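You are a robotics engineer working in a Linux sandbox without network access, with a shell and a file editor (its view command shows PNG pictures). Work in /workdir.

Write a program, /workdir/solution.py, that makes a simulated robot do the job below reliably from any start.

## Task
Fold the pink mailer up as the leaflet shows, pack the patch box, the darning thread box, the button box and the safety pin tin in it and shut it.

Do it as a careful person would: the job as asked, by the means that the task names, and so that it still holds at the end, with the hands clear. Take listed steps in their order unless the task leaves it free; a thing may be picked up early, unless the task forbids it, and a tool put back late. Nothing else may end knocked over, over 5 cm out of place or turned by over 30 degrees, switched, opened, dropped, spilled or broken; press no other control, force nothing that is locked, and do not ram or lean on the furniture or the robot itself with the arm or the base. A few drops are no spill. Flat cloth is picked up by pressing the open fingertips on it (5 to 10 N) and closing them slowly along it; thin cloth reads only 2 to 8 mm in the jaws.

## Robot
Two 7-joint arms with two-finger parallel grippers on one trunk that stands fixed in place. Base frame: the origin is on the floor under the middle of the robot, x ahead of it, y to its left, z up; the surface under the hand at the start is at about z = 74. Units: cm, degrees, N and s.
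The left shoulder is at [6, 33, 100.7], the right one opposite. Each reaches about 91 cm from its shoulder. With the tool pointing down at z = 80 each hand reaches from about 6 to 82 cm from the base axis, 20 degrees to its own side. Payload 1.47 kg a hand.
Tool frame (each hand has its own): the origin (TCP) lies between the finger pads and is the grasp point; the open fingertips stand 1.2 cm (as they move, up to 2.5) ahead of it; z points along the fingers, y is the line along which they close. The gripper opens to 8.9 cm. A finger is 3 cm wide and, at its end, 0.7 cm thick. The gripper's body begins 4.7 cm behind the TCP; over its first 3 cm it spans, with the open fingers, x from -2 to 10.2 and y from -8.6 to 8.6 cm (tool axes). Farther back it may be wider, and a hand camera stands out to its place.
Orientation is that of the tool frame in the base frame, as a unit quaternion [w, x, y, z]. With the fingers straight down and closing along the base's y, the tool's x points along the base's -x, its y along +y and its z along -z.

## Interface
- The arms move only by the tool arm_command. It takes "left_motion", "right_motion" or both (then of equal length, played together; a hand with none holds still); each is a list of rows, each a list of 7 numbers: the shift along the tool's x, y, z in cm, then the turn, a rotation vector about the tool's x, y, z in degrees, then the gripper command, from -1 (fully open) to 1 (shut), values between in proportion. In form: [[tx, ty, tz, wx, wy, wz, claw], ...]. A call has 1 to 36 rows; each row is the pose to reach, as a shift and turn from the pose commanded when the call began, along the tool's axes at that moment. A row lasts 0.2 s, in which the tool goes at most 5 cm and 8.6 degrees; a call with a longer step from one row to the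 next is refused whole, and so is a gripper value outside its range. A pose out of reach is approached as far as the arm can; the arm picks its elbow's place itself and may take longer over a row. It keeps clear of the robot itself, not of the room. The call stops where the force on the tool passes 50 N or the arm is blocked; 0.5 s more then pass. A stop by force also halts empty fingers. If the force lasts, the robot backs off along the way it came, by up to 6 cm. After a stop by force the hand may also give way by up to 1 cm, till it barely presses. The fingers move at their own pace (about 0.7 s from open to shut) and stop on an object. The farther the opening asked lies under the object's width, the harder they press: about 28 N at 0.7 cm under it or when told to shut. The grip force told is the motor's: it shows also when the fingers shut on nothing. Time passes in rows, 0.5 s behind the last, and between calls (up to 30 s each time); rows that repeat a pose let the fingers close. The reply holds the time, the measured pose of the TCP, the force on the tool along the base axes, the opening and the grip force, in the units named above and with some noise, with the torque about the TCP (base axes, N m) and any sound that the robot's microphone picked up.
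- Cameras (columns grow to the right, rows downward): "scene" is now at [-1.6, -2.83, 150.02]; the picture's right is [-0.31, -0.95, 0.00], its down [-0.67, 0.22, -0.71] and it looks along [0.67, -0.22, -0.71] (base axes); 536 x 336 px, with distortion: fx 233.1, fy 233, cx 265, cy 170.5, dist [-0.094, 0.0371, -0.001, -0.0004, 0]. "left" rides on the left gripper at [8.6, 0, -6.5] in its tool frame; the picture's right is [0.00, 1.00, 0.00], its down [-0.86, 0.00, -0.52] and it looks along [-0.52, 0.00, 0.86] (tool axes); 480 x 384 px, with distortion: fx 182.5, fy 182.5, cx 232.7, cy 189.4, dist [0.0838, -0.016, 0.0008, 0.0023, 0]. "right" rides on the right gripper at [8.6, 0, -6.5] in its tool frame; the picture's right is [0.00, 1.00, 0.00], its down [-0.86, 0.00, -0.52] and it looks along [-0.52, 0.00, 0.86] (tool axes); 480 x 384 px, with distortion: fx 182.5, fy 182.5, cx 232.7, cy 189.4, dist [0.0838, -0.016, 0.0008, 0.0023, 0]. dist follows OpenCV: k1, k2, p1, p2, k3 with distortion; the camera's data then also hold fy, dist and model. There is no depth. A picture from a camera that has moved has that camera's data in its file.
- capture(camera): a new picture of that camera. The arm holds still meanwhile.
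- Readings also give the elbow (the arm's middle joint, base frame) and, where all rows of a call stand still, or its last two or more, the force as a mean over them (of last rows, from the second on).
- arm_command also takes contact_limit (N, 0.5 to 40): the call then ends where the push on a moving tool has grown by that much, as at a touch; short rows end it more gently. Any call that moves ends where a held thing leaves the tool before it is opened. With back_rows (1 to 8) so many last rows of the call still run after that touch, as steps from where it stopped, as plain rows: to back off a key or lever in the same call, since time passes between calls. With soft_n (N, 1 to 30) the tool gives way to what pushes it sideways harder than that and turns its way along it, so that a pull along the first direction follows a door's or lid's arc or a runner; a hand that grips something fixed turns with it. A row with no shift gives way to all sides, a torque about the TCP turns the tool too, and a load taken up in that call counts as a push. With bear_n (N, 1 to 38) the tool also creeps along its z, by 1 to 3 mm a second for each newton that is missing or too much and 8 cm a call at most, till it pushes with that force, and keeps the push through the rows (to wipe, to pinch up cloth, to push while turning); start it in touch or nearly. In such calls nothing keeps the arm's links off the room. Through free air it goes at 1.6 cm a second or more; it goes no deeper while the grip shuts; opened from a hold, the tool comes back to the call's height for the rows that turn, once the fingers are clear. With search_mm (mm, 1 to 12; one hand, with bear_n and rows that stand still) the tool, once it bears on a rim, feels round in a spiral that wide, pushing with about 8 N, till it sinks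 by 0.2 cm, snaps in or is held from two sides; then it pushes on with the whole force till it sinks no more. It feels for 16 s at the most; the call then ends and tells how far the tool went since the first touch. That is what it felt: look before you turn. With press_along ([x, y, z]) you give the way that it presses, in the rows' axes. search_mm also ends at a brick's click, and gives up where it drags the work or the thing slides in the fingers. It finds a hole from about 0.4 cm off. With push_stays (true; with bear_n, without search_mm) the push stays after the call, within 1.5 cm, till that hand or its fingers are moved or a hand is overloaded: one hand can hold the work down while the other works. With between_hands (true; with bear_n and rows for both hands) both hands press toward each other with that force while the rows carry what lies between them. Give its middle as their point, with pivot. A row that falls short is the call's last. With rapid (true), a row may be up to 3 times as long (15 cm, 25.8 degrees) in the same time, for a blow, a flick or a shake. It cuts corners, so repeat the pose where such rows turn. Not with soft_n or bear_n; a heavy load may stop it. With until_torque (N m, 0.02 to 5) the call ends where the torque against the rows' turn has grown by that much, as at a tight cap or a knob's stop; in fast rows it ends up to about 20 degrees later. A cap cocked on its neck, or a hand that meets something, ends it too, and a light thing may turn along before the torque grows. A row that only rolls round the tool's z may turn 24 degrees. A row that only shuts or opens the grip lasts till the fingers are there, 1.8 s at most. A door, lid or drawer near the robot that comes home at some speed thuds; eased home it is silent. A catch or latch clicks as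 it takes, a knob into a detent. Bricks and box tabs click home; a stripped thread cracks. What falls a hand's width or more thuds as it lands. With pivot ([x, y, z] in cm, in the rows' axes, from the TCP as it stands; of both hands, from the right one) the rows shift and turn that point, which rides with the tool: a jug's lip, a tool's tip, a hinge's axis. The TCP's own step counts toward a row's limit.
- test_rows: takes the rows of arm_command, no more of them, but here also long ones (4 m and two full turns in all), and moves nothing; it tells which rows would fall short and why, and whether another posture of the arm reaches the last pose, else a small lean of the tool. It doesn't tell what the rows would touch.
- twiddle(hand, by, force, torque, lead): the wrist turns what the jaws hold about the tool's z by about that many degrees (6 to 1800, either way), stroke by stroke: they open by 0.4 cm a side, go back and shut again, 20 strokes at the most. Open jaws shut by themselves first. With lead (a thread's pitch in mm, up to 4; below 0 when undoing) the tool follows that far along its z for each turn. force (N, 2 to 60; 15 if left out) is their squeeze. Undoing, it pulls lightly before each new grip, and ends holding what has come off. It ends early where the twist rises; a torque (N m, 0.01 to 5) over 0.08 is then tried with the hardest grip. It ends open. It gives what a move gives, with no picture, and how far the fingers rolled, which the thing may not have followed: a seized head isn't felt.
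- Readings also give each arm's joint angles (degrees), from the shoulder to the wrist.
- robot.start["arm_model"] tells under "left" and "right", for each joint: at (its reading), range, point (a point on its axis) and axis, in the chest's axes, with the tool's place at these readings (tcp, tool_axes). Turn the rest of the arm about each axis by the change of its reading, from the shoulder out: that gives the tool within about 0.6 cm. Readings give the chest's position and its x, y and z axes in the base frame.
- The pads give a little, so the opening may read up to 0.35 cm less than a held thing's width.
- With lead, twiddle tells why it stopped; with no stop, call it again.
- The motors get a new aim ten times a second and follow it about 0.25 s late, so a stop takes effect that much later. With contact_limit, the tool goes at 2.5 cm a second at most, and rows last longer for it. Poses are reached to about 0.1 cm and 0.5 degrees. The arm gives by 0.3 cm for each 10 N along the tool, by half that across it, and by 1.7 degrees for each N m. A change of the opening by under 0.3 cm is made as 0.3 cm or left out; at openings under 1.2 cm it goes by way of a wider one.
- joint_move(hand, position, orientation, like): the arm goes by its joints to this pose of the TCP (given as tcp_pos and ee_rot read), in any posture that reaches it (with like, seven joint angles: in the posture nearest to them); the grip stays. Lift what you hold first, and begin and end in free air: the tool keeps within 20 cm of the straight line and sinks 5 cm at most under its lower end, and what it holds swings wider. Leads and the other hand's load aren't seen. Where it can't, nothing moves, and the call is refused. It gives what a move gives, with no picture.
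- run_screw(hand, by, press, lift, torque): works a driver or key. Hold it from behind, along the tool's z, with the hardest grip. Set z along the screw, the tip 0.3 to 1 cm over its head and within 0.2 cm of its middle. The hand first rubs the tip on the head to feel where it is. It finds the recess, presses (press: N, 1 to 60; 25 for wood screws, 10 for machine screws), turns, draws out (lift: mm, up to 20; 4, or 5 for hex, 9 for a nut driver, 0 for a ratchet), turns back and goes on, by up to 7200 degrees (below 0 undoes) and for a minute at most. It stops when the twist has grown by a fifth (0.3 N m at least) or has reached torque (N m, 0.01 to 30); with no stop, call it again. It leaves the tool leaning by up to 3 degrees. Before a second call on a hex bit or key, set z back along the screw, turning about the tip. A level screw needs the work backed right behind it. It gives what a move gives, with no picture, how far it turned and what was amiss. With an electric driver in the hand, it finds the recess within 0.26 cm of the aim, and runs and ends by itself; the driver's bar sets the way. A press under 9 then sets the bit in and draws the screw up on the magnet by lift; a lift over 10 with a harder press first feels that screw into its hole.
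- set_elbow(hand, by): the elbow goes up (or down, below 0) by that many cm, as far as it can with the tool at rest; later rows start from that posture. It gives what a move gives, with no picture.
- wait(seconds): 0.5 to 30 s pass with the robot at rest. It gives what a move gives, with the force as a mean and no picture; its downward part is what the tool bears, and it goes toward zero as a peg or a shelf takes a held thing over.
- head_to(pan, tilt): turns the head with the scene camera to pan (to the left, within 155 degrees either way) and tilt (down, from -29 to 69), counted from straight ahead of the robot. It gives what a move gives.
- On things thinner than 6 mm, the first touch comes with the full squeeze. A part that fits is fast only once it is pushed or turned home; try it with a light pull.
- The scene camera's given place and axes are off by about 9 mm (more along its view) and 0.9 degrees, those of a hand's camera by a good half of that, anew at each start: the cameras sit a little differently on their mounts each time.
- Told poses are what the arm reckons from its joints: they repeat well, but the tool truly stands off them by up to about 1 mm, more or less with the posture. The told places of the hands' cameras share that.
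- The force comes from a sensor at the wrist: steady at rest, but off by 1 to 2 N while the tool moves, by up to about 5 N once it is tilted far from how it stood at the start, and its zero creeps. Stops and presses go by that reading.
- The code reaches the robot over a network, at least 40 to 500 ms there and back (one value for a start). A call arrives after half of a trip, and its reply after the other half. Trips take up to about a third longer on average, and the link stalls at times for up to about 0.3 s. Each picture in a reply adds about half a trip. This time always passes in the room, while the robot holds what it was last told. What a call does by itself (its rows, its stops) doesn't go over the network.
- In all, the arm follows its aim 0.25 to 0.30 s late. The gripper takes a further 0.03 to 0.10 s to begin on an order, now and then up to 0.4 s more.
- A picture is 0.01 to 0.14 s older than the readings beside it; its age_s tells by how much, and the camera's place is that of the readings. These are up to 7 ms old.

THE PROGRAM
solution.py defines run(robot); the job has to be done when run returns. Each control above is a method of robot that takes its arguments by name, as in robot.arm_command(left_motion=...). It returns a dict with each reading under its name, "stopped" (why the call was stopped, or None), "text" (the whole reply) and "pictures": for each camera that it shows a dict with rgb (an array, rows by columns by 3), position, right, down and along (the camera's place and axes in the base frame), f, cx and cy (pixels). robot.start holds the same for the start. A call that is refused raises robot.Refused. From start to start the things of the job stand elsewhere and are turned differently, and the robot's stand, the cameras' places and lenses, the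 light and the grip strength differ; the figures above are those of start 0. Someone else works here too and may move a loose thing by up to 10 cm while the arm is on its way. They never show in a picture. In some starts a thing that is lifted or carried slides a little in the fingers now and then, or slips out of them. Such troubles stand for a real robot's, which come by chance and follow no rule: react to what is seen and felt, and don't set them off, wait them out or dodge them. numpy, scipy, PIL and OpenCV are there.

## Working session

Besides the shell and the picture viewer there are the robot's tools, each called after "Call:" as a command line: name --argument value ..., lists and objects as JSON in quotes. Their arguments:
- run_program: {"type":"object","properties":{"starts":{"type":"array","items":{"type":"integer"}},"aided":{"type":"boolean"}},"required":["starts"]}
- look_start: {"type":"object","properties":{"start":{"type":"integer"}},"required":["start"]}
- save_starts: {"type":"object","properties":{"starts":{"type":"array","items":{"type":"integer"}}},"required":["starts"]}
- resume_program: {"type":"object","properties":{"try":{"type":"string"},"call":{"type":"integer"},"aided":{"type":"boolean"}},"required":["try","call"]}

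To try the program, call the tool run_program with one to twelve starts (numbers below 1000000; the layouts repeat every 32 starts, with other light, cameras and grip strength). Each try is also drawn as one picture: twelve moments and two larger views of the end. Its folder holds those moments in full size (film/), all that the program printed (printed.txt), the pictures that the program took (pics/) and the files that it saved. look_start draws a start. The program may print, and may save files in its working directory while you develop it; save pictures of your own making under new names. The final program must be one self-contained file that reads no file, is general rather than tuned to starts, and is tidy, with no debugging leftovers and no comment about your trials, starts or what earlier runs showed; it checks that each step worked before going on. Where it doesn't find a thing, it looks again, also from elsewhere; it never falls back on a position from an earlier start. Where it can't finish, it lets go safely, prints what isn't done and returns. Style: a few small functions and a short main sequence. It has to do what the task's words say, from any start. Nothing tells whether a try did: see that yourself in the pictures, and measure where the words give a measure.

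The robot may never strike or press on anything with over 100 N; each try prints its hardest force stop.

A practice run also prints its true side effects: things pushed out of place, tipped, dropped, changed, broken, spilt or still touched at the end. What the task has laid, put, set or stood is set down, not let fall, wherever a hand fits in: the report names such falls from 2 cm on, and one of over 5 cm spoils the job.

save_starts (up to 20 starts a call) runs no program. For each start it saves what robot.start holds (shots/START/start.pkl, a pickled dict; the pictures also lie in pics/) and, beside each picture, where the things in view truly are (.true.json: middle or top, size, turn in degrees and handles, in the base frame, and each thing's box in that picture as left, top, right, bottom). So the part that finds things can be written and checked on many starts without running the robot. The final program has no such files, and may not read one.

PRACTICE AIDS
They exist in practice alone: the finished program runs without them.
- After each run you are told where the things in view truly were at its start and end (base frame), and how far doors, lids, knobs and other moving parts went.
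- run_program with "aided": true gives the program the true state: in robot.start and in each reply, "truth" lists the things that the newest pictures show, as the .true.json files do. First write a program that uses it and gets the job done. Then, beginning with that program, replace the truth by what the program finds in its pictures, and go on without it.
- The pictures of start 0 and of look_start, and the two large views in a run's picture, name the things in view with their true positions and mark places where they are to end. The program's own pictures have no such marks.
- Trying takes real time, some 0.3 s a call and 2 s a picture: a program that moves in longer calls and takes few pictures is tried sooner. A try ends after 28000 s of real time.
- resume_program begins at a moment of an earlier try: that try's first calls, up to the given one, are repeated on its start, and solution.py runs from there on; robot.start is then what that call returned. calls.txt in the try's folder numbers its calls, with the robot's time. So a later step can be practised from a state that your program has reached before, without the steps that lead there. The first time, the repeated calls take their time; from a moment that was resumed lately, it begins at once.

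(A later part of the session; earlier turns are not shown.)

View /workdir/montage_084.png

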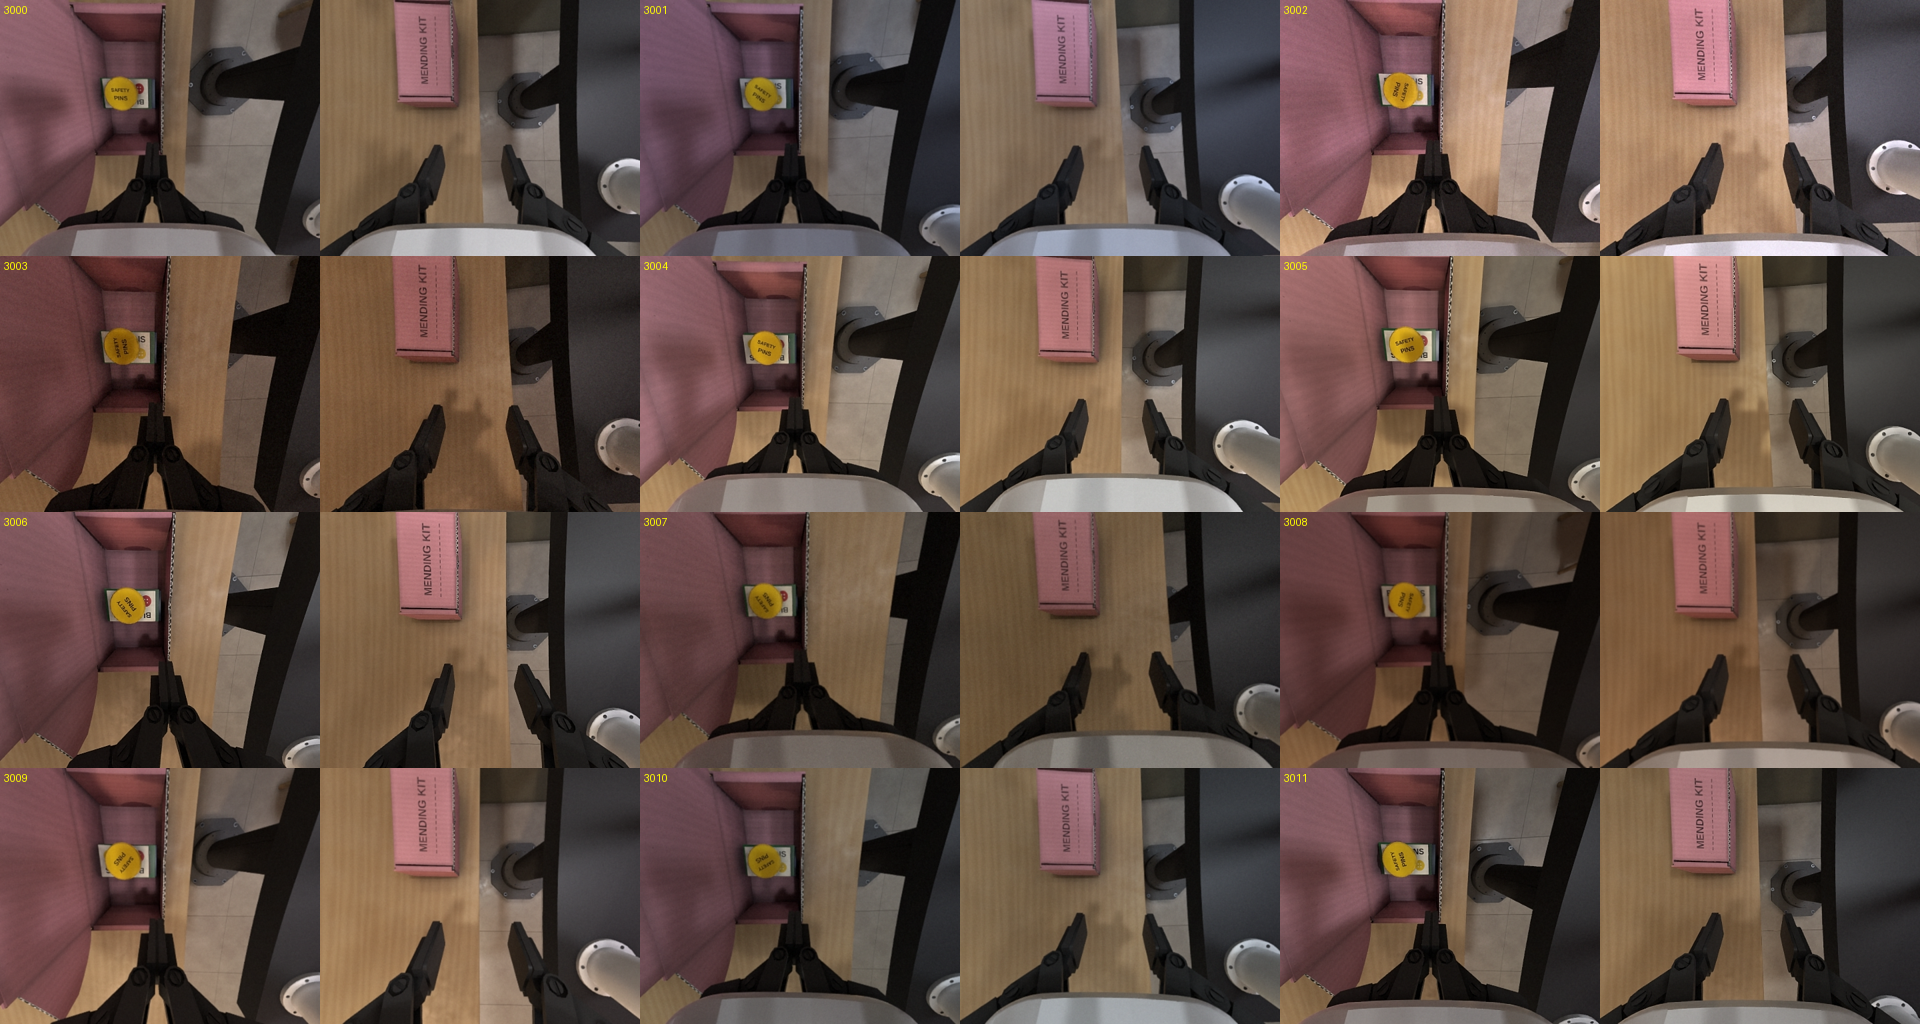

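View /workdir/runs/084_start3009/film.png

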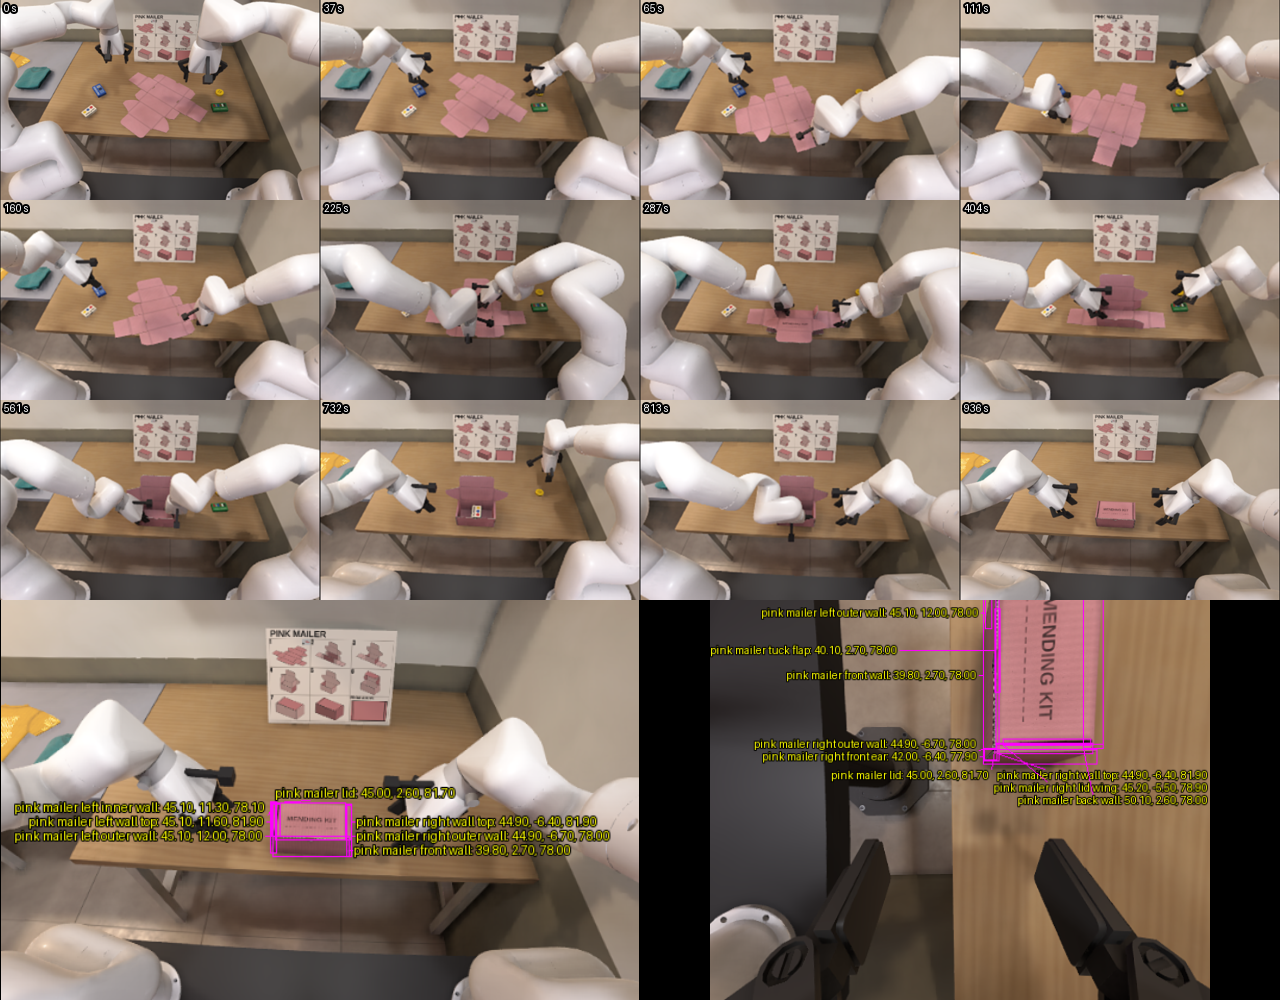

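Call:
run_program --starts '[3012,3013,3014,3015,3016,3017,3018,3019,3020,3021,3022,3023]'

```text
start 3012: the program ran to its end; ended at 937 s after 463 calls; force stops 0; side effects: none; picture: runs/085_start3012/film.png
truly, at the start (base frame, cm): pink mailer middle [51.7, 6.6, 74.1], turned -80.0 degrees; patch box middle [62.3, 30.4, 74.8], turned -113.0 degrees; pink mailer inside top [52.1, 6.7, 74.3], turned -80.0 degrees; darning thread box middle [47.5, -36.4, 74.8], turned -23.0 degrees; button box middle [49.6, 39.9, 74.8], turned -171.0 degrees; safety pin tin middle [63.5, -31.8, 74.8], turned 85.0 degrees; pink mailer left front ear middle [41.1, 16.2, 74.1], turned to -0.0 degrees (shut 90.0, open 0.0); pink mailer left outer wall middle [49.5, 19.6, 74.1], turned to -0.0 degrees (shut 90.0, open 0.0); pink mailer left wall top middle [48.8, 23.8, 74.1], turned to 0.0 degrees (shut 90.0, open 0.0); pink mailer right front ear middle [44.9, -6.0, 74.1], turned to -0.0 degrees (shut 90.0, open 0.0); pink mailer right inner wall middle [55.4, -14.5, 74.1], turned to 0.0 degrees (shut 90.0, open 0.0); pink mailer left inner wall middle [48.1, 27.8, 74.1], turned to 0.0 degrees (shut 90.0, open 0.0); pink mailer right wall top middle [54.7, -10.5, 74.1], turned to 0.0 degrees (shut 90.0, open 0.0); pink mailer right outer wall middle [54.0, -6.4, 74.1], turned to -0.0 degrees (shut 90.0, open 0.0); pink mailer front wall middle [42.9, 5.1, 74.1], turned to -0.0 degrees (shut 90.0, open 0.0); pink mailer left back ear middle [58.5, 19.2, 74.1], turned to 0.0 degrees (shut 90.0, open 0.0)
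truly, at the end (base frame, cm): pink mailer middle [48.8, -5.1, 74.1], turned -103.0 degrees; patch box middle [49.2, -5.3, 75.1], turned 166.0 degrees; pink mailer inside top [49.2, -5.2, 74.3], turned -103.0 degrees; darning thread box middle [49.2, -5.4, 76.7], turned 166.0 degrees; button box middle [49.2, -5.2, 78.4], turned -14.0 degrees; safety pin tin middle [49.3, -5.3, 80.0], turned -109.0 degrees; pink mailer right wall top middle [46.7, -13.9, 81.9], turned to 84.6 degrees (shut 90.0, open 0.0); pink mailer left wall top middle [50.9, 3.7, 81.9], turned to 83.8 degrees (shut 90.0, open 0.0); pink mailer right outer wall middle [46.6, -14.2, 78.0], turned to 89.7 degrees (shut 90.0, open 0.0); pink mailer right inner wall middle [46.8, -13.5, 78.2], turned to 94.9 degrees (shut 90.0, open 0.0); pink mailer left outer wall middle [51.0, 4.0, 78.0], turned to 89.7 degrees (shut 90.0, open 0.0); pink mailer left inner wall middle [50.8, 3.3, 78.2], turned to 95.6 degrees (shut 90.0, open 0.0); pink mailer right lid wing middle [55.2, -18.0, 86.0], turned to 0.1 degrees (shut 90.0, open 0.0); pink mailer left lid wing middle [60.4, 3.5, 86.0], turned to -0.6 degrees (shut 90.0, open 0.0); pink mailer right back ear middle [50.8, -14.9, 78.4], turned to 89.4 degrees (shut 90.0, open 0.0); pink mailer left back ear middle [55.0, 2.7, 78.4], turned to 89.4 degrees (shut 90.0, open 0.0)
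truly, parts that move: pink mailer left front ear turns from 90 (shut) to 0 (open) degrees: -0 at the start, -26.3 to 151.5 on the way, 89.5 at the end; pink mailer left outer wall turns from 90 (shut) to 0 (open) degrees: -0 at the start, -0 to 90.3 on the way, 89.7 at the end; pink mailer left wall top turns from 90 (shut) to 0 (open) degrees: 0 at the start, 0 to 88 on the way, 83.8 at the end; pink mailer right front ear turns from 90 (shut) to 0 (open) degrees: -0 at the start, -26.3 to 150.1 on the way, 89.5 at the end; pink mailer right inner wall turns from 90 (shut) to 0 (open) degrees: 0 at the start, 0 to 109.2 on the way, 94.9 at the end; pink mailer left inner wall turns from 90 (shut) to 0 (open) degrees: 0 at the start, 0 to 104.5 on the way, 95.6 at the end; pink mailer right wall top turns from 90 (shut) to 0 (open) degrees: 0 at the start, -0.8 to 89.7 on the way, 84.6 at the end; pink mailer right outer wall turns from 90 (shut) to 0 (open) degrees: -0 at the start, -0 to 90.3 on the way, 89.7 at the end
Trouble trying to fold the left wing: the wing still sticks out.
Trouble trying to fold the left wing: the wing still sticks out.
Trouble trying to fold the left wing: the wing still sticks out.
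Trouble trying to fold the left wing: the wing still sticks out.
Trouble trying to fold the left wing: the wing still sticks out.
Trouble trying to fold the left wing: the wing still sticks out.
Not done: fold the left wing; fold the right wing; fold the tuck flap; clear the hands; shut the lid

start 3013: the program ran to its end; ended at 874 s after 406 calls; force stops 0; side effects: none; picture: runs/085_start3013/film.png
truly, at the start (base frame, cm): pink mailer middle [46.8, -1.0, 74.1], turned -95.0 degrees; patch box middle [59.3, 31.0, 74.8], turned 140.0 degrees; pink mailer inside top [47.2, -1.1, 74.3], turned -95.0 degrees; darning thread box middle [43.5, -33.8, 74.8], turned -55.0 degrees; button box middle [47.7, 31.1, 74.8], turned 89.0 degrees; safety pin tin middle [54.9, -31.3, 74.8], turned -40.0 degrees; pink mailer right inner wall middle [45.0, -22.4, 74.1], turned to 0.0 degrees (shut 90.0, open 0.0); pink mailer right wall top middle [45.4, -18.4, 74.1], turned to 0.0 degrees (shut 90.0, open 0.0); pink mailer right back ear middle [54.7, -13.0, 74.1], turned to 0.0 degrees (shut 90.0, open 0.0); pink mailer right lid wing middle [63.5, -13.5, 74.1], turned to 0.0 degrees (shut 90.0, open 0.0); pink mailer right outer wall middle [45.7, -14.2, 74.1], turned to -0.0 degrees (shut 90.0, open 0.0); pink mailer left wall top middle [48.2, 16.3, 74.1], turned to 0.0 degrees (shut 90.0, open 0.0); pink mailer left outer wall middle [47.9, 12.1, 74.1], turned to -0.0 degrees (shut 90.0, open 0.0); pink mailer left inner wall middle [48.6, 20.4, 74.1], turned to 0.0 degrees (shut 90.0, open 0.0); pink mailer left front ear middle [38.9, 10.9, 74.1], turned to -0.0 degrees (shut 90.0, open 0.0); pink mailer left back ear middle [56.5,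 9.5, 74.1], turned to 0.0 degrees (shut 90.0, open 0.0)
truly, at the end (base frame, cm): pink mailer right wall top middle [45.9, -9.9, 81.9], turned to 89.6 degrees (shut 90.0, open 0.0); pink mailer left wall top middle [47.9, 8.0, 81.9], turned to 88.9 degrees (shut 90.0, open 0.0); pink mailer right outer wall middle [45.9, -10.3, 78.0], turned to 89.7 degrees (shut 90.0, open 0.0); pink mailer right lid wing middle [46.3, -8.9, 78.8], turned to 94.4 degrees (shut 90.0, open 0.0); pink mailer right inner wall middle [46.0, -9.6, 78.1], turned to 89.9 degrees (shut 90.0, open 0.0); pink mailer left outer wall middle [48.0, 8.3, 78.0], turned to 89.7 degrees (shut 90.0, open 0.0); pink mailer left lid wing middle [48.1, 7.0, 78.8], turned to 93.0 degrees (shut 90.0, open 0.0); pink mailer left inner wall middle [47.9, 7.6, 78.1], turned to 90.6 degrees (shut 90.0, open 0.0); pink mailer lid middle [47.0, -1.0, 81.6], turned to 91.4 degrees (shut 90.0, open 0.0); pink mailer front wall middle [41.8, -0.4, 78.0], turned to 89.3 degrees (shut 90.0, open 0.0); pink mailer tuck flap middle [42.1, -0.4, 77.9], turned to 88.3 degrees (shut 90.0, open 0.0); pink mailer back wall middle [52.0, -1.5, 78.0], turned to 91.0 degrees (shut 90.0, open 0.0)
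truly, parts that move: pink mailer right inner wall turns from 90 (shut) to 0 (open) degrees: 0 at the start, 0 to 110.9 on the way, 89.9 at the end; pink mailer right wall top turns from 90 (shut) to 0 (open) degrees: 0 at the start, -0.9 to 97.9 on the way, 89.6 at the end; pink mailer right back ear turns from 90 (shut) to 0 (open) degrees: 0 at the start, -69.9 to 148 on the way, 89.5 at the end; pink mailer right lid wing turns from 90 (shut) to 0 (open) degrees: 0 at the start, 0 to 162.5 on the way, 94.4 at the end; pink mailer right outer wall turns from 90 (shut) to 0 (open) degrees: -0 at the start, -0 to 90.3 on the way, 89.7 at the end; pink mailer left wall top turns from 90 (shut) to 0 (open) degrees: 0 at the start, 0 to 94.3 on the way, 88.9 at the end; pink mailer left outer wall turns from 90 (shut) to 0 (open) degrees: -0 at the start, -0 to 90.3 on the way, 89.7 at the end; pink mailer left inner wall turns from 90 (shut) to 0 (open) degrees: 0 at the start, 0 to 102.9 on the way, 90.6 at the end
The mailer is folded, packed and shut.

start 3014: the program ran to its end; ended at 849 s after 423 calls; force stops 0; side effects: none; picture: runs/085_start3014/film.png
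truly, at the start (base frame, cm): pink mailer middle [51.8, -10.0, 74.1], turned -90.0 degrees; patch box middle [62.0, 20.5, 74.8], turned 78.0 degrees; pink mailer inside top [52.2, -10.0, 74.3], turned -90.0 degrees; darning thread box middle [51.5, -51.9, 74.8], turned 149.0 degrees; button box middle [51.7, 23.3, 74.8], turned 98.0 degrees; safety pin tin middle [62.6, -38.9, 74.8], turned 93.0 degrees; pink mailer left inner wall middle [51.8, 11.5, 74.1], turned to 0.0 degrees (shut 90.0, open 0.0); pink mailer left wall top middle [51.8, 7.4, 74.1], turned to 0.0 degrees (shut 90.0, open 0.0); pink mailer left front ear middle [42.9, 1.3, 74.1], turned to -0.0 degrees (shut 90.0, open 0.0); pink mailer left outer wall middle [51.8, 3.2, 74.1], turned to -0.0 degrees (shut 90.0, open 0.0); pink mailer right front ear middle [43.0, -21.3, 74.1], turned to -0.0 degrees (shut 90.0, open 0.0); pink mailer right outer wall middle [51.8, -23.2, 74.1], turned to -0.0 degrees (shut 90.0, open 0.0); pink mailer right wall top middle [51.8, -27.4, 74.1], turned to 0.0 degrees (shut 90.0, open 0.0); pink mailer left back ear middle [60.6, 1.3, 74.1], turned to 0.0 degrees (shut 90.0, open 0.0); pink mailer front wall middle [42.8, -10.0, 74.1], turned to -0.0 degrees (shut 90.0, open 0.0); pink mailer right inner wall middle [51.8, -31.5, 74.1], turned to 0.0 degrees (shut 90.0, open 0.0)
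truly, at the end (base frame, cm): pink mailer right wall top middle [47.1, -19.3, 81.9], turned to 87.8 degrees (shut 90.0, open 0.0); pink mailer left wall top middle [47.3, -1.2, 81.9], turned to 88.8 degrees (shut 90.0, open 0.0); pink mailer right outer wall middle [47.1, -19.6, 78.0], turned to 89.7 degrees (shut 90.0, open 0.0); pink mailer right lid wing middle [47.4, -18.3, 78.8], turned to 91.8 degrees (shut 90.0, open 0.0); pink mailer right inner wall middle [47.1, -18.9, 78.1], turned to 91.7 degrees (shut 90.0, open 0.0); pink mailer left outer wall middle [47.3, -0.9, 78.0], turned to 89.7 degrees (shut 90.0, open 0.0); pink mailer left lid wing middle [47.5, -2.2, 78.8], turned to 92.7 degrees (shut 90.0, open 0.0); pink mailer lid middle [47.2, -10.2, 81.6], turned to 91.4 degrees (shut 90.0, open 0.0); pink mailer front wall middle [42.0, -10.2, 78.0], turned to 89.3 degrees (shut 90.0, open 0.0); pink mailer tuck flap middle [42.3, -10.2, 77.9], turned to 88.3 degrees (shut 90.0, open 0.0); pink mailer back wall middle [52.3, -10.3, 78.0], turned to 91.0 degrees (shut 90.0, open 0.0)
truly, parts that move: pink mailer left inner wall turns from 90 (shut) to 0 (open) degrees: 0 at the start, -0.1 to 99.8 on the way, 90.6 at the end; pink mailer left wall top turns from 90 (shut) to 0 (open) degrees: 0 at the start, 0 to 97.7 on the way, 88.8 at the end; pink mailer left front ear turns from 90 (shut) to 0 (open) degrees: -0 at the start, -27.8 to 150.3 on the way, 89.5 at the end; pink mailer left outer wall turns from 90 (shut) to 0 (open) degrees: -0 at the start, -0 to 90.3 on the way, 89.7 at the end; pink mailer right front ear turns from 90 (shut) to 0 (open) degrees: -0 at the start, -27.8 to 150.2 on the way, 89.5 at the end; pink mailer right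 outer wall turns from 90 (shut) to 0 (open) degrees: -0 at the start, -0 to 90.2 on the way, 89.7 at the end; pink mailer right wall top turns from 90 (shut) to 0 (open) degrees: 0 at the start, -0.9 to 98 on the way, 87.8 at the end; pink mailer left back ear turns from 90 (shut) to 0 (open) degrees: 0 at the start, -69.2 to 147.3 on the way, 89.5 at the end
An item slipped out of the fingers.
The mailer is folded, packed and shut.

start 3015: the program ran to its end; ended at 819 s after 416 calls; force stops 0; side effects: none; picture: runs/085_start3015/film.png
truly, at the start (base frame, cm): pink mailer middle [56.8, 2.1, 74.1], turned -89.0 degrees; patch box middle [67.0, 30.9, 74.8], turned 92.0 degrees; pink mailer inside top [57.2, 2.1, 74.3], turned -89.0 degrees; darning thread box middle [57.6, -36.7, 74.8], turned 86.0 degrees; button box middle [55.1, 35.6, 74.8], turned 15.0 degrees; safety pin tin middle [68.9, -39.7, 74.8], turned 98.0 degrees; pink mailer left front ear middle [47.8, 13.3, 74.1], turned to -0.0 degrees (shut 90.0, open 0.0); pink mailer left outer wall middle [56.6, 15.3, 74.1], turned to -0.0 degrees (shut 90.0, open 0.0); pink mailer front wall middle [47.8, 2.0, 74.1], turned to -0.0 degrees (shut 90.0, open 0.0); pink mailer left wall top middle [56.6, 19.5, 74.1], turned to 0.0 degrees (shut 90.0, open 0.0); pink mailer left inner wall middle [56.5, 23.6, 74.1], turned to 0.0 degrees (shut 90.0, open 0.0); pink mailer left back ear middle [65.5, 13.5, 74.1], turned to 0.0 degrees (shut 90.0, open 0.0); pink mailer right front ear middle [48.0, -9.3, 74.1], turned to -0.0 degrees (shut 90.0, open 0.0); pink mailer right wall top middle [56.9, -15.3, 74.1], turned to 0.0 degrees (shut 90.0, open 0.0); pink mailer right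 inner wall middle [57.0, -19.4, 74.1], turned to 0.0 degrees (shut 90.0, open 0.0); pink mailer back wall middle [65.8, 2.2, 74.1], turned to -0.0 degrees (shut 90.0, open 0.0)
truly, at the end (base frame, cm): pink mailer right wall top middle [50.1, -12.2, 81.9], turned to 88.2 degrees (shut 90.0, open 0.0); pink mailer left wall top middle [50.8, 5.8, 81.9], turned to 88.2 degrees (shut 90.0, open 0.0); pink mailer right outer wall middle [50.1, -12.5, 78.0], turned to 89.7 degrees (shut 90.0, open 0.0); pink mailer right lid wing middle [50.4, -11.3, 78.8], turned to 92.0 degrees (shut 90.0, open 0.0); pink mailer right inner wall middle [50.1, -11.8, 78.1], turned to 91.3 degrees (shut 90.0, open 0.0); pink mailer left outer wall middle [50.8, 6.2, 78.0], turned to 89.7 degrees (shut 90.0, open 0.0); pink mailer left lid wing middle [51.1, 4.9, 78.8], turned to 92.0 degrees (shut 90.0, open 0.0); pink mailer left inner wall middle [50.8, 5.5, 78.1], turned to 91.3 degrees (shut 90.0, open 0.0); pink mailer lid middle [50.5, -3.2, 81.6], turned to 91.5 degrees (shut 90.0, open 0.0); pink mailer front wall middle [45.3, -3.0, 78.0], turned to 89.3 degrees (shut 90.0, open 0.0); pink mailer tuck flap middle [45.6, -3.0, 77.9], turned to 88.2 degrees (shut 90.0, open 0.0); pink mailer back wall middle [55.6, -3.4, 78.0], turned to 91.0 degrees (shut 90.0, open 0.0)
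truly, parts that move: pink mailer left front ear turns from 90 (shut) to 0 (open) degrees: -0 at the start, -26.5 to 151.5 on the way, 89.5 at the end; pink mailer left outer wall turns from 90 (shut) to 0 (open) degrees: -0 at the start, -0 to 90.3 on the way, 89.7 at the end; pink mailer front wall turns from 90 (shut) to 0 (open) degrees: -0 at the start, -0.1 to 147.8 on the way, 89.3 at the end; pink mailer left wall top turns from 90 (shut) to 0 (open) degrees: 0 at the start, 0 to 97.2 on the way, 88.2 at the end; pink mailer left inner wall turns from 90 (shut) to 0 (open) degrees: 0 at the start, 0 to 111.1 on the way, 91.3 at the end; pink mailer left back ear turns from 90 (shut) to 0 (open) degrees: 0 at the start, -70.3 to 146.3 on the way, 89.5 at the end; pink mailer right front ear turns from 90 (shut) to 0 (open) degrees: -0 at the start, -26.5 to 145.8 on the way, 89.5 at the end; pink mailer right wall top turns from 90 (shut) to 0 (open) degrees: 0 at the start, -0.9 to 98 on the way, 88.2 at the end
The mailer is folded, packed and shut.

start 3016: the program ran to its end; ended at 983 s after 416 calls; force stops 0; side effects: none; picture: runs/085_start3016/film.png
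truly, at the start (base frame, cm): pink mailer middle [52.8, -9.2, 74.1], turned -67.0 degrees; patch box middle [62.5, 29.8, 74.8], turned 28.0 degrees; pink mailer inside top [53.1, -9.0, 74.3], turned -67.0 degrees; darning thread box middle [46.7, -41.0, 74.8], turned 103.0 degrees; button box middle [46.0, 34.3, 74.8], turned 72.0 degrees; safety pin tin middle [61.1, -39.0, 74.8], turned -25.0 degrees; pink mailer left wall top middle [46.0, 6.9, 74.1], turned to 0.0 degrees (shut 90.0, open 0.0); pink mailer left inner wall middle [44.4, 10.6, 74.1], turned to 0.0 degrees (shut 90.0, open 0.0); pink mailer left outer wall middle [47.6, 3.0, 74.1], turned to -0.0 degrees (shut 90.0, open 0.0); pink mailer left back ear middle [56.5, 4.7, 74.1], turned to 0.0 degrees (shut 90.0, open 0.0); pink mailer left front ear middle [40.2, -2.2, 74.1], turned to -0.0 degrees (shut 90.0, open 0.0); pink mailer right front ear middle [49.0, -23.0, 74.1], turned to -0.0 degrees (shut 90.0, open 0.0); pink mailer front wall middle [44.5, -12.7, 74.1], turned to 0.0 degrees (shut 90.0, open 0.0); pink mailer left lid wing middle [64.8, 7.9, 74.1], turned to 0.0 degrees (shut 90.0, open 0.0); pink mailer back wall middle [61.1, -5.6, 74.1], turned to -0.0 degrees (shut 90.0, open 0.0); pink mailer right outer wall middle [57.9, -21.3, 74.1], turned to -0.0 degrees (shut 90.0, open 0.0)
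truly, at the end (base frame, cm): pink mailer right wall top middle [44.6, -12.1, 81.9], turned to 89.2 degrees (shut 90.0, open 0.0); pink mailer left wall top middle [45.1, 6.0, 81.9], turned to 88.7 degrees (shut 90.0, open 0.0); pink mailer right front ear middle [41.7, -12.0, 77.9], turned to 89.5 degrees (shut 90.0, open 0.0); pink mailer right outer wall middle [44.6, -12.4, 78.0], turned to 89.7 degrees (shut 90.0, open 0.0); pink mailer right lid wing middle [44.9, -11.1, 78.8], turned to 93.1 degrees (shut 90.0, open 0.0); pink mailer right inner wall middle [44.7, -11.7, 78.1], turned to 90.3 degrees (shut 90.0, open 0.0); pink mailer left outer wall middle [45.1, 6.3, 78.0], turned to 89.7 degrees (shut 90.0, open 0.0); pink mailer left lid wing middle [45.3, 5.0, 78.8], turned to 92.0 degrees (shut 90.0, open 0.0); pink mailer lid middle [44.9, -3.0, 81.6], turned to 91.5 degrees (shut 90.0, open 0.0); pink mailer front wall middle [39.7, -2.9, 78.0], turned to 89.3 degrees (shut 90.0, open 0.0); pink mailer tuck flap middle [40.0, -2.9, 77.9], turned to 88.2 degrees (shut 90.0, open 0.0); pink mailer back wall middle [49.9, -3.2, 78.0], turned to 91.0 degrees (shut 90.0, open 0.0)
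truly, parts that move: pink mailer left wall top turns from 90 (shut) to 0 (open) degrees: 0 at the start, 0 to 97.9 on the way, 88.7 at the end; pink mailer left inner wall turns from 90 (shut) to 0 (open) degrees: 0 at the start, 0 to 109.7 on the way, 90.8 at the end; pink mailer left outer wall turns from 90 (shut) to 0 (open) degrees: -0 at the start, -0 to 90.3 on the way, 89.7 at the end; pink mailer left back ear turns from 90 (shut) to 0 (open) degrees: 0 at the start, -68.3 to 146.9 on the way, 89.5 at the end; pink mailer left front ear turns from 90 (shut) to 0 (open) degrees: -0 at the start, -25.5 to 149.1 on the way, 89.5 at the end; pink mailer right front ear turns from 90 (shut) to 0 (open) degrees: -0 at the start, -25.5 to 151.5 on the way, 89.5 at the end; pink mailer front wall turns from 90 (shut) to 0 (open) degrees: 0 at the start, -0.1 to 147.5 on the way, 89.3 at the end; pink mailer left lid wing turns from 90 (shut) to 0 (open) degrees: 0 at the start, 0 to 159 on the way, 92 at the end
The mailer is folded, packed and shut.

start 3017: the program ran to its end; ended at 976 s after 419 calls; force stops 0; side effects: none; picture: runs/085_start3017/film.png
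truly, at the start (base frame, cm): pink mailer middle [51.8, 10.0, 74.1], turned -90.0 degrees; patch box middle [64.0, 49.4, 74.8], turned -63.0 degrees; pink mailer inside top [52.2, 10.0, 74.3], turned -90.0 degrees; darning thread box middle [46.7, -27.6, 74.8], turned -97.0 degrees; button box middle [50.3, 41.7, 74.8], turned -167.0 degrees; safety pin tin middle [57.9, -23.9, 74.8], turned -49.0 degrees; pink mailer left wall top middle [51.8, 27.4, 74.1], turned to 0.0 degrees (shut 90.0, open 0.0); pink mailer left outer wall middle [51.8, 23.2, 74.1], turned to -0.0 degrees (shut 90.0, open 0.0); pink mailer left front ear middle [42.9, 21.3, 74.1], turned to -0.0 degrees (shut 90.0, open 0.0); pink mailer left inner wall middle [51.8, 31.5, 74.1], turned to 0.0 degrees (shut 90.0, open 0.0); pink mailer left back ear middle [60.6, 21.3, 74.1], turned to 0.0 degrees (shut 90.0, open 0.0); pink mailer front wall middle [42.8, 10.0, 74.1], turned to -0.0 degrees (shut 90.0, open 0.0); pink mailer back wall middle [60.8, 10.0, 74.1], turned to -0.0 degrees (shut 90.0, open 0.0); pink mailer right front ear middle [43.0, -1.3, 74.1], turned to -0.0 degrees (shut 90.0, open 0.0); pink mailer left lid wing middle [69.5, 21.1, 74.1], turned to 0.0 degrees (shut 90.0, open 0.0); pink mailer right inner wall middle [51.8, -11.5, 74.1], turned to 0.0 degrees (shut 90.0, open 0.0)
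truly, at the end (base frame, cm): pink mailer middle [47.0, 9.3, 74.1], turned -91.0 degrees; pink mailer right wall top middle [46.8, 0.3, 81.9], turned to 88.5 degrees (shut 90.0, open 0.0); pink mailer left wall top middle [47.2, 18.3, 81.9], turned to 89.3 degrees (shut 90.0, open 0.0); pink mailer right outer wall middle [46.8, -0.1, 78.0], turned to 89.7 degrees (shut 90.0, open 0.0); pink mailer right lid wing middle [47.1, 1.2, 78.8], turned to 92.1 degrees (shut 90.0, open 0.0); pink mailer right inner wall middle [46.8, 0.6, 78.1], turned to 91.0 degrees (shut 90.0, open 0.0); pink mailer left outer wall middle [47.3, 18.6, 78.0], turned to 89.7 degrees (shut 90.0, open 0.0); pink mailer left lid wing middle [47.5, 17.4, 78.8], turned to 92.1 degrees (shut 90.0, open 0.0); pink mailer left inner wall middle [47.2, 17.9, 78.1], turned to 90.2 degrees (shut 90.0, open 0.0); pink mailer lid middle [47.1, 9.3, 81.6], turned to 91.5 degrees (shut 90.0, open 0.0); pink mailer front wall middle [41.8, 9.4, 78.0], turned to 89.3 degrees (shut 90.0, open 0.0); pink mailer tuck flap middle [42.1, 9.4, 77.9], turned to 88.2 degrees (shut 90.0, open 0.0); pink mailer back wall middle [52.1, 9.2, 78.0], turned to 91.0 degrees (shut 90.0, open 0.0)
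truly, parts that move: pink mailer left wall top turns from 90 (shut) to 0 (open) degrees: 0 at the start, 0 to 97.4 on the way, 89.3 at the end; pink mailer left outer wall turns from 90 (shut) to 0 (open) degrees: -0 at the start, -0 to 90.3 on the way, 89.7 at the end; pink mailer left front ear turns from 90 (shut) to 0 (open) degrees: -0 at the start, -26.4 to 152.3 on the way, 89.5 at the end; pink mailer left inner wall turns from 90 (shut) to 0 (open) degrees: 0 at the start, 0 to 109.3 on the way, 90.2 at the end; pink mailer left back ear turns from 90 (shut) to 0 (open) degrees: 0 at the start, -69 to 144.7 on the way, 89.5 at the end; pink mailer front wall turns from 90 (shut) to 0 (open) degrees: -0 at the start, -0.1 to 147.8 on the way, 89.3 at the end; pink mailer back wall turns from 90 (shut) to 0 (open) degrees: -0 at the start, -0 to 160.1 on the way, 91 at the end; pink mailer right front ear turns from 90 (shut) to 0 (open) degrees: -0 at the start, -26.4 to 149.8 on the way, 89.5 at the end
The mailer is folded, packed and shut.

start 3018: the program ran to its end; ended at 1108 s after 466 calls; force stops 0; side effects: none; picture: runs/085_start3018/film.png
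truly, at the start (base frame, cm): pink mailer middle [63.2, -5.9, 74.1], turned 21.0 degrees; patch box middle [69.2, 37.5, 74.8], turned 140.0 degrees; pink mailer inside top [63.0, -5.5, 74.3], turned 21.0 degrees; darning thread box middle [51.2, -31.4, 74.8], turned -28.0 degrees; button box middle [58.6, 36.3, 74.8], turned -165.0 degrees; safety pin tin middle [64.1, -32.3, 74.8], turned -32.0 degrees; pink mailer left front ear middle [55.8, -18.1, 74.1], turned to -0.0 degrees (shut 90.0, open 0.0); pink mailer left wall top middle [46.9, -12.0, 74.1], turned to 0.0 degrees (shut 90.0, open 0.0); pink mailer left inner wall middle [43.1, -13.5, 74.1], turned to 0.0 degrees (shut 90.0, open 0.0); pink mailer left outer wall middle [50.8, -10.5, 74.1], turned to -0.0 degrees (shut 90.0, open 0.0); pink mailer front wall middle [66.4, -14.2, 74.1], turned to 0.0 degrees (shut 90.0, open 0.0); pink mailer left back ear middle [49.5, -1.6, 74.1], turned to 0.0 degrees (shut 90.0, open 0.0); pink mailer tuck flap middle [53.8, 18.7, 74.1], turned to -0.0 degrees (shut 90.0, open 0.0); pink mailer left lid wing middle [46.6, 6.8, 74.1], turned to 0.0 degrees (shut 90.0, open 0.0); pink mailer back wall middle [60.0, 2.6, 74.1], turned to -0.0 degrees (shut 90.0, open 0.0); pink mailer lid middle [56.8, 10.8, 74.1], turned to -0.0 degrees (shut 90.0, open 0.0)
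truly, at the end (base frame, cm): pink mailer right wall top middle [50.2, -6.0, 81.9], turned to 88.7 degrees (shut 90.0, open 0.0); pink mailer left wall top middle [51.4, 12.0, 81.9], turned to 88.0 degrees (shut 90.0, open 0.0); pink mailer right outer wall middle [50.2, -6.4, 78.0], turned to 89.7 degrees (shut 90.0, open 0.0); pink mailer right lid wing middle [50.5, -5.1, 78.8], turned to 92.5 degrees (shut 90.0, open 0.0); pink mailer right inner wall middle [50.2, -5.6, 78.1], turned to 90.7 degrees (shut 90.0, open 0.0); pink mailer left outer wall middle [51.4, 12.3, 78.0], turned to 89.7 degrees (shut 90.0, open 0.0); pink mailer left lid wing middle [51.6, 11.1, 78.8], turned to 90.6 degrees (shut 90.0, open 0.0); pink mailer left inner wall middle [51.4, 11.6, 78.1], turned to 91.4 degrees (shut 90.0, open 0.0); pink mailer lid middle [50.8, 3.0, 81.7], turned to 91.3 degrees (shut 90.0, open 0.0); pink mailer front wall middle [45.6, 3.3, 78.0], turned to 89.3 degrees (shut 90.0, open 0.0); pink mailer tuck flap middle [45.9, 3.3, 78.0], turned to 88.4 degrees (shut 90.0, open 0.0); pink mailer back wall middle [55.9, 2.6, 78.0], turned to 91.0 degrees (shut 90.0, open 0.0)
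truly, parts that move: pink mailer left front ear turns from 90 (shut) to 0 (open) degrees: -0 at the start, -26.3 to 150.3 on the way, 89.5 at the end; pink mailer left wall top turns from 90 (shut) to 0 (open) degrees: 0 at the start, 0 to 96.2 on the way, 88 at the end; pink mailer left inner wall turns from 90 (shut) to 0 (open) degrees: 0 at the start, 0 to 109.2 on the way, 91.4 at the end; pink mailer left outer wall turns from 90 (shut) to 0 (open) degrees: -0 at the start, -0 to 90.3 on the way, 89.7 at the end; pink mailer front wall turns from 90 (shut) to 0 (open) degrees: 0 at the start, -0.7 to 147.7 on the way, 89.3 at the end; pink mailer left back ear turns from 90 (shut) to 0 (open) degrees: 0 at the start, -67.6 to 145.7 on the way, 89.5 at the end; pink mailer tuck flap turns from 90 (shut) to 0 (open) degrees: -0 at the start, -0 to 128.3 on the way, 88.4 at the end; pink mailer left lid wing turns from 90 (shut) to 0 (open) degrees: 0 at the start, 0 to 156.9 on the way, 90.6 at the end
The mailer is folded, packed and shut.

start 3019: the program ran to its end; ended at 856 s after 413 calls; force stops 0; side effects: none; picture: runs/085_start3019/film.png
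truly, at the start (base frame, cm): pink mailer middle [51.9, -3.1, 74.1], turned -94.0 degrees; patch box middle [59.3, 35.9, 74.8], turned 36.0 degrees; pink mailer inside top [52.3, -3.1, 74.3], turned -94.0 degrees; darning thread box middle [51.4, -37.2, 74.8], turned 140.0 degrees; button box middle [48.5, 31.4, 74.8], turned 149.0 degrees; safety pin tin middle [63.1, -39.1, 74.8], turned -49.0 degrees; pink mailer left inner wall middle [53.4, 18.4, 74.1], turned to 0.0 degrees (shut 90.0, open 0.0); pink mailer left wall top middle [53.1, 14.3, 74.1], turned to 0.0 degrees (shut 90.0, open 0.0); pink mailer left outer wall middle [52.8, 10.1, 74.1], turned to -0.0 degrees (shut 90.0, open 0.0); pink mailer right front ear middle [42.2, -13.7, 74.1], turned to -0.0 degrees (shut 90.0, open 0.0); pink mailer left back ear middle [61.5, 7.6, 74.1], turned to 0.0 degrees (shut 90.0, open 0.0); pink mailer right outer wall middle [50.9, -16.2, 74.1], turned to -0.0 degrees (shut 90.0, open 0.0); pink mailer right wall top middle [50.6, -20.4, 74.1], turned to 0.0 degrees (shut 90.0, open 0.0); pink mailer right inner wall middle [50.3, -24.5, 74.1], turned to 0.0 degrees (shut 90.0, open 0.0); pink mailer left front ear middle [43.9, 8.8, 74.1], turned to -0.0 degrees (shut 90.0, open 0.0); pink mailer front wall middle [42.9, -2.4, 74.1], turned to -0.0 degrees (shut 90.0, open 0.0)
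truly, at the end (base frame, cm): pink mailer right wall top middle [45.7, -11.7, 81.9], turned to 88.7 degrees (shut 90.0, open 0.0); pink mailer left wall top middle [46.0, 6.4, 81.9], turned to 87.0 degrees (shut 90.0, open 0.0); pink mailer right outer wall middle [45.7, -12.0, 78.0], turned to 89.7 degrees (shut 90.0, open 0.0); pink mailer right lid wing middle [46.0, -10.7, 78.8], turned to 93.4 degrees (shut 90.0, open 0.0); pink mailer right inner wall middle [45.7, -11.3, 78.1], turned to 90.7 degrees (shut 90.0, open 0.0); pink mailer left outer wall middle [46.0, 6.7, 78.0], turned to 89.7 degrees (shut 90.0, open 0.0); pink mailer left lid wing middle [46.2, 5.4, 78.8], turned to 92.5 degrees (shut 90.0, open 0.0); pink mailer left inner wall middle [46.0, 6.0, 78.1], turned to 92.5 degrees (shut 90.0, open 0.0); pink mailer lid middle [45.8, -2.6, 81.6], turned to 91.5 degrees (shut 90.0, open 0.0); pink mailer front wall middle [40.6, -2.6, 78.0], turned to 89.3 degrees (shut 90.0, open 0.0); pink mailer tuck flap middle [40.9, -2.6, 77.9], turned to 88.2 degrees (shut 90.0, open 0.0); pink mailer back wall middle [50.9, -2.7, 78.0], turned to 91.0 degrees (shut 90.0, open 0.0)
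truly, parts that move: pink mailer left inner wall turns from 90 (shut) to 0 (open) degrees: 0 at the start, 0 to 103.8 on the way, 92.5 at the end; pink mailer left wall top turns from 90 (shut) to 0 (open) degrees: 0 at the start, 0 to 94.9 on the way, 87 at the end; pink mailer left outer wall turns from 90 (shut) to 0 (open) degrees: -0 at the start, -0 to 90.3 on the way, 89.7 at the end; pink mailer right front ear turns from 90 (shut) to 0 (open) degrees: -0 at the start, -25.9 to 151.5 on the way, 89.5 at the end; pink mailer left back ear turns from 90 (shut) to 0 (open) degrees: 0 at the start, -68.1 to 144.9 on the way, 89.5 at the end; pink mailer right outer wall turns from 90 (shut) to 0 (open) degrees: -0 at the start, -0 to 90.3 on the way, 89.7 at the end; pink mailer right wall top turns from 90 (shut) to 0 (open) degrees: 0 at the start, -0.9 to 97.9 on the way, 88.7 at the end; pink mailer right inner wall turns from 90 (shut) to 0 (open) degrees: 0 at the start, 0 to 109.5 on the way, 90.7 at the end
The mailer is folded, packed and shut.

start 3020: the program ran to its end; ended at 1088 s after 512 calls; force stops 0; side effects: none; picture: runs/085_start3020/film.png
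truly, at the start (base frame, cm): pink mailer middle [70.4, -1.2, 74.1], turned 93.0 degrees; patch box middle [67.2, 38.4, 74.8], turned -88.0 degrees; pink mailer inside top [70.0, -1.3, 74.3], turned 93.0 degrees; darning thread box middle [52.9, -35.5, 74.8], turned -124.0 degrees; button box middle [54.8, 32.5, 74.8], turned -89.0 degrees; safety pin tin middle [67.4, -32.1, 74.8], turned -156.0 degrees; pink mailer right lid wing middle [52.0, 8.7, 74.1], turned to 0.0 degrees (shut 90.0, open 0.0); pink mailer right back ear middle [60.9, 9.5, 74.1], turned to 0.0 degrees (shut 90.0, open 0.0); pink mailer tuck flap middle [44.1, -2.8, 74.1], turned to -0.0 degrees (shut 90.0, open 0.0); pink mailer lid middle [52.5, -2.3, 74.1], turned to -0.0 degrees (shut 90.0, open 0.0); pink mailer back wall middle [61.4, -1.8, 74.1], turned to -0.0 degrees (shut 90.0, open 0.0); pink mailer right wall top middle [69.3, 16.1, 74.1], turned to 0.0 degrees (shut 90.0, open 0.0); pink mailer right inner wall middle [69.1, 20.2, 74.1], turned to 0.0 degrees (shut 90.0, open 0.0); pink mailer left lid wing middle [53.3, -13.3, 74.1], turned to 0.0 degrees (shut 90.0, open 0.0); pink mailer right outer wall middle [69.6, 11.9, 74.1], turned to -0.0 degrees (shut 90.0, open 0.0); pink mailer left back ear middle [62.2, -13.0, 74.1], turned to 0.0 degrees (shut 90.0, open 0.0)
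truly, at the end (base frame, cm): pink mailer right wall top middle [50.3, -8.7, 81.9], turned to 90.2 degrees (shut 90.0, open 0.0); pink mailer left wall top middle [50.9, 9.3, 81.9], turned to 87.1 degrees (shut 90.0, open 0.0); pink mailer right outer wall middle [50.3, -9.1, 78.0], turned to 89.7 degrees (shut 90.0, open 0.0); pink mailer right lid wing middle [50.6, -7.8, 78.8], turned to 91.7 degrees (shut 90.0, open 0.0); pink mailer right inner wall middle [50.3, -8.3, 78.1], turned to 89.3 degrees (shut 90.0, open 0.0); pink mailer left outer wall middle [50.9, 9.6, 78.0], turned to 89.7 degrees (shut 90.0, open 0.0); pink mailer left lid wing middle [51.2, 8.4, 78.8], turned to 91.4 degrees (shut 90.0, open 0.0); pink mailer left inner wall middle [50.9, 8.9, 78.1], turned to 92.4 degrees (shut 90.0, open 0.0); pink mailer lid middle [50.6, 0.3, 81.6], turned to 91.4 degrees (shut 90.0, open 0.0); pink mailer front wall middle [45.4, 0.5, 78.0], turned to 89.3 degrees (shut 90.0, open 0.0); pink mailer tuck flap middle [45.7, 0.5, 77.9], turned to 88.3 degrees (shut 90.0, open 0.0); pink mailer back wall middle [55.7, 0.1, 78.0], turned to 91.0 degrees (shut 90.0, open 0.0)
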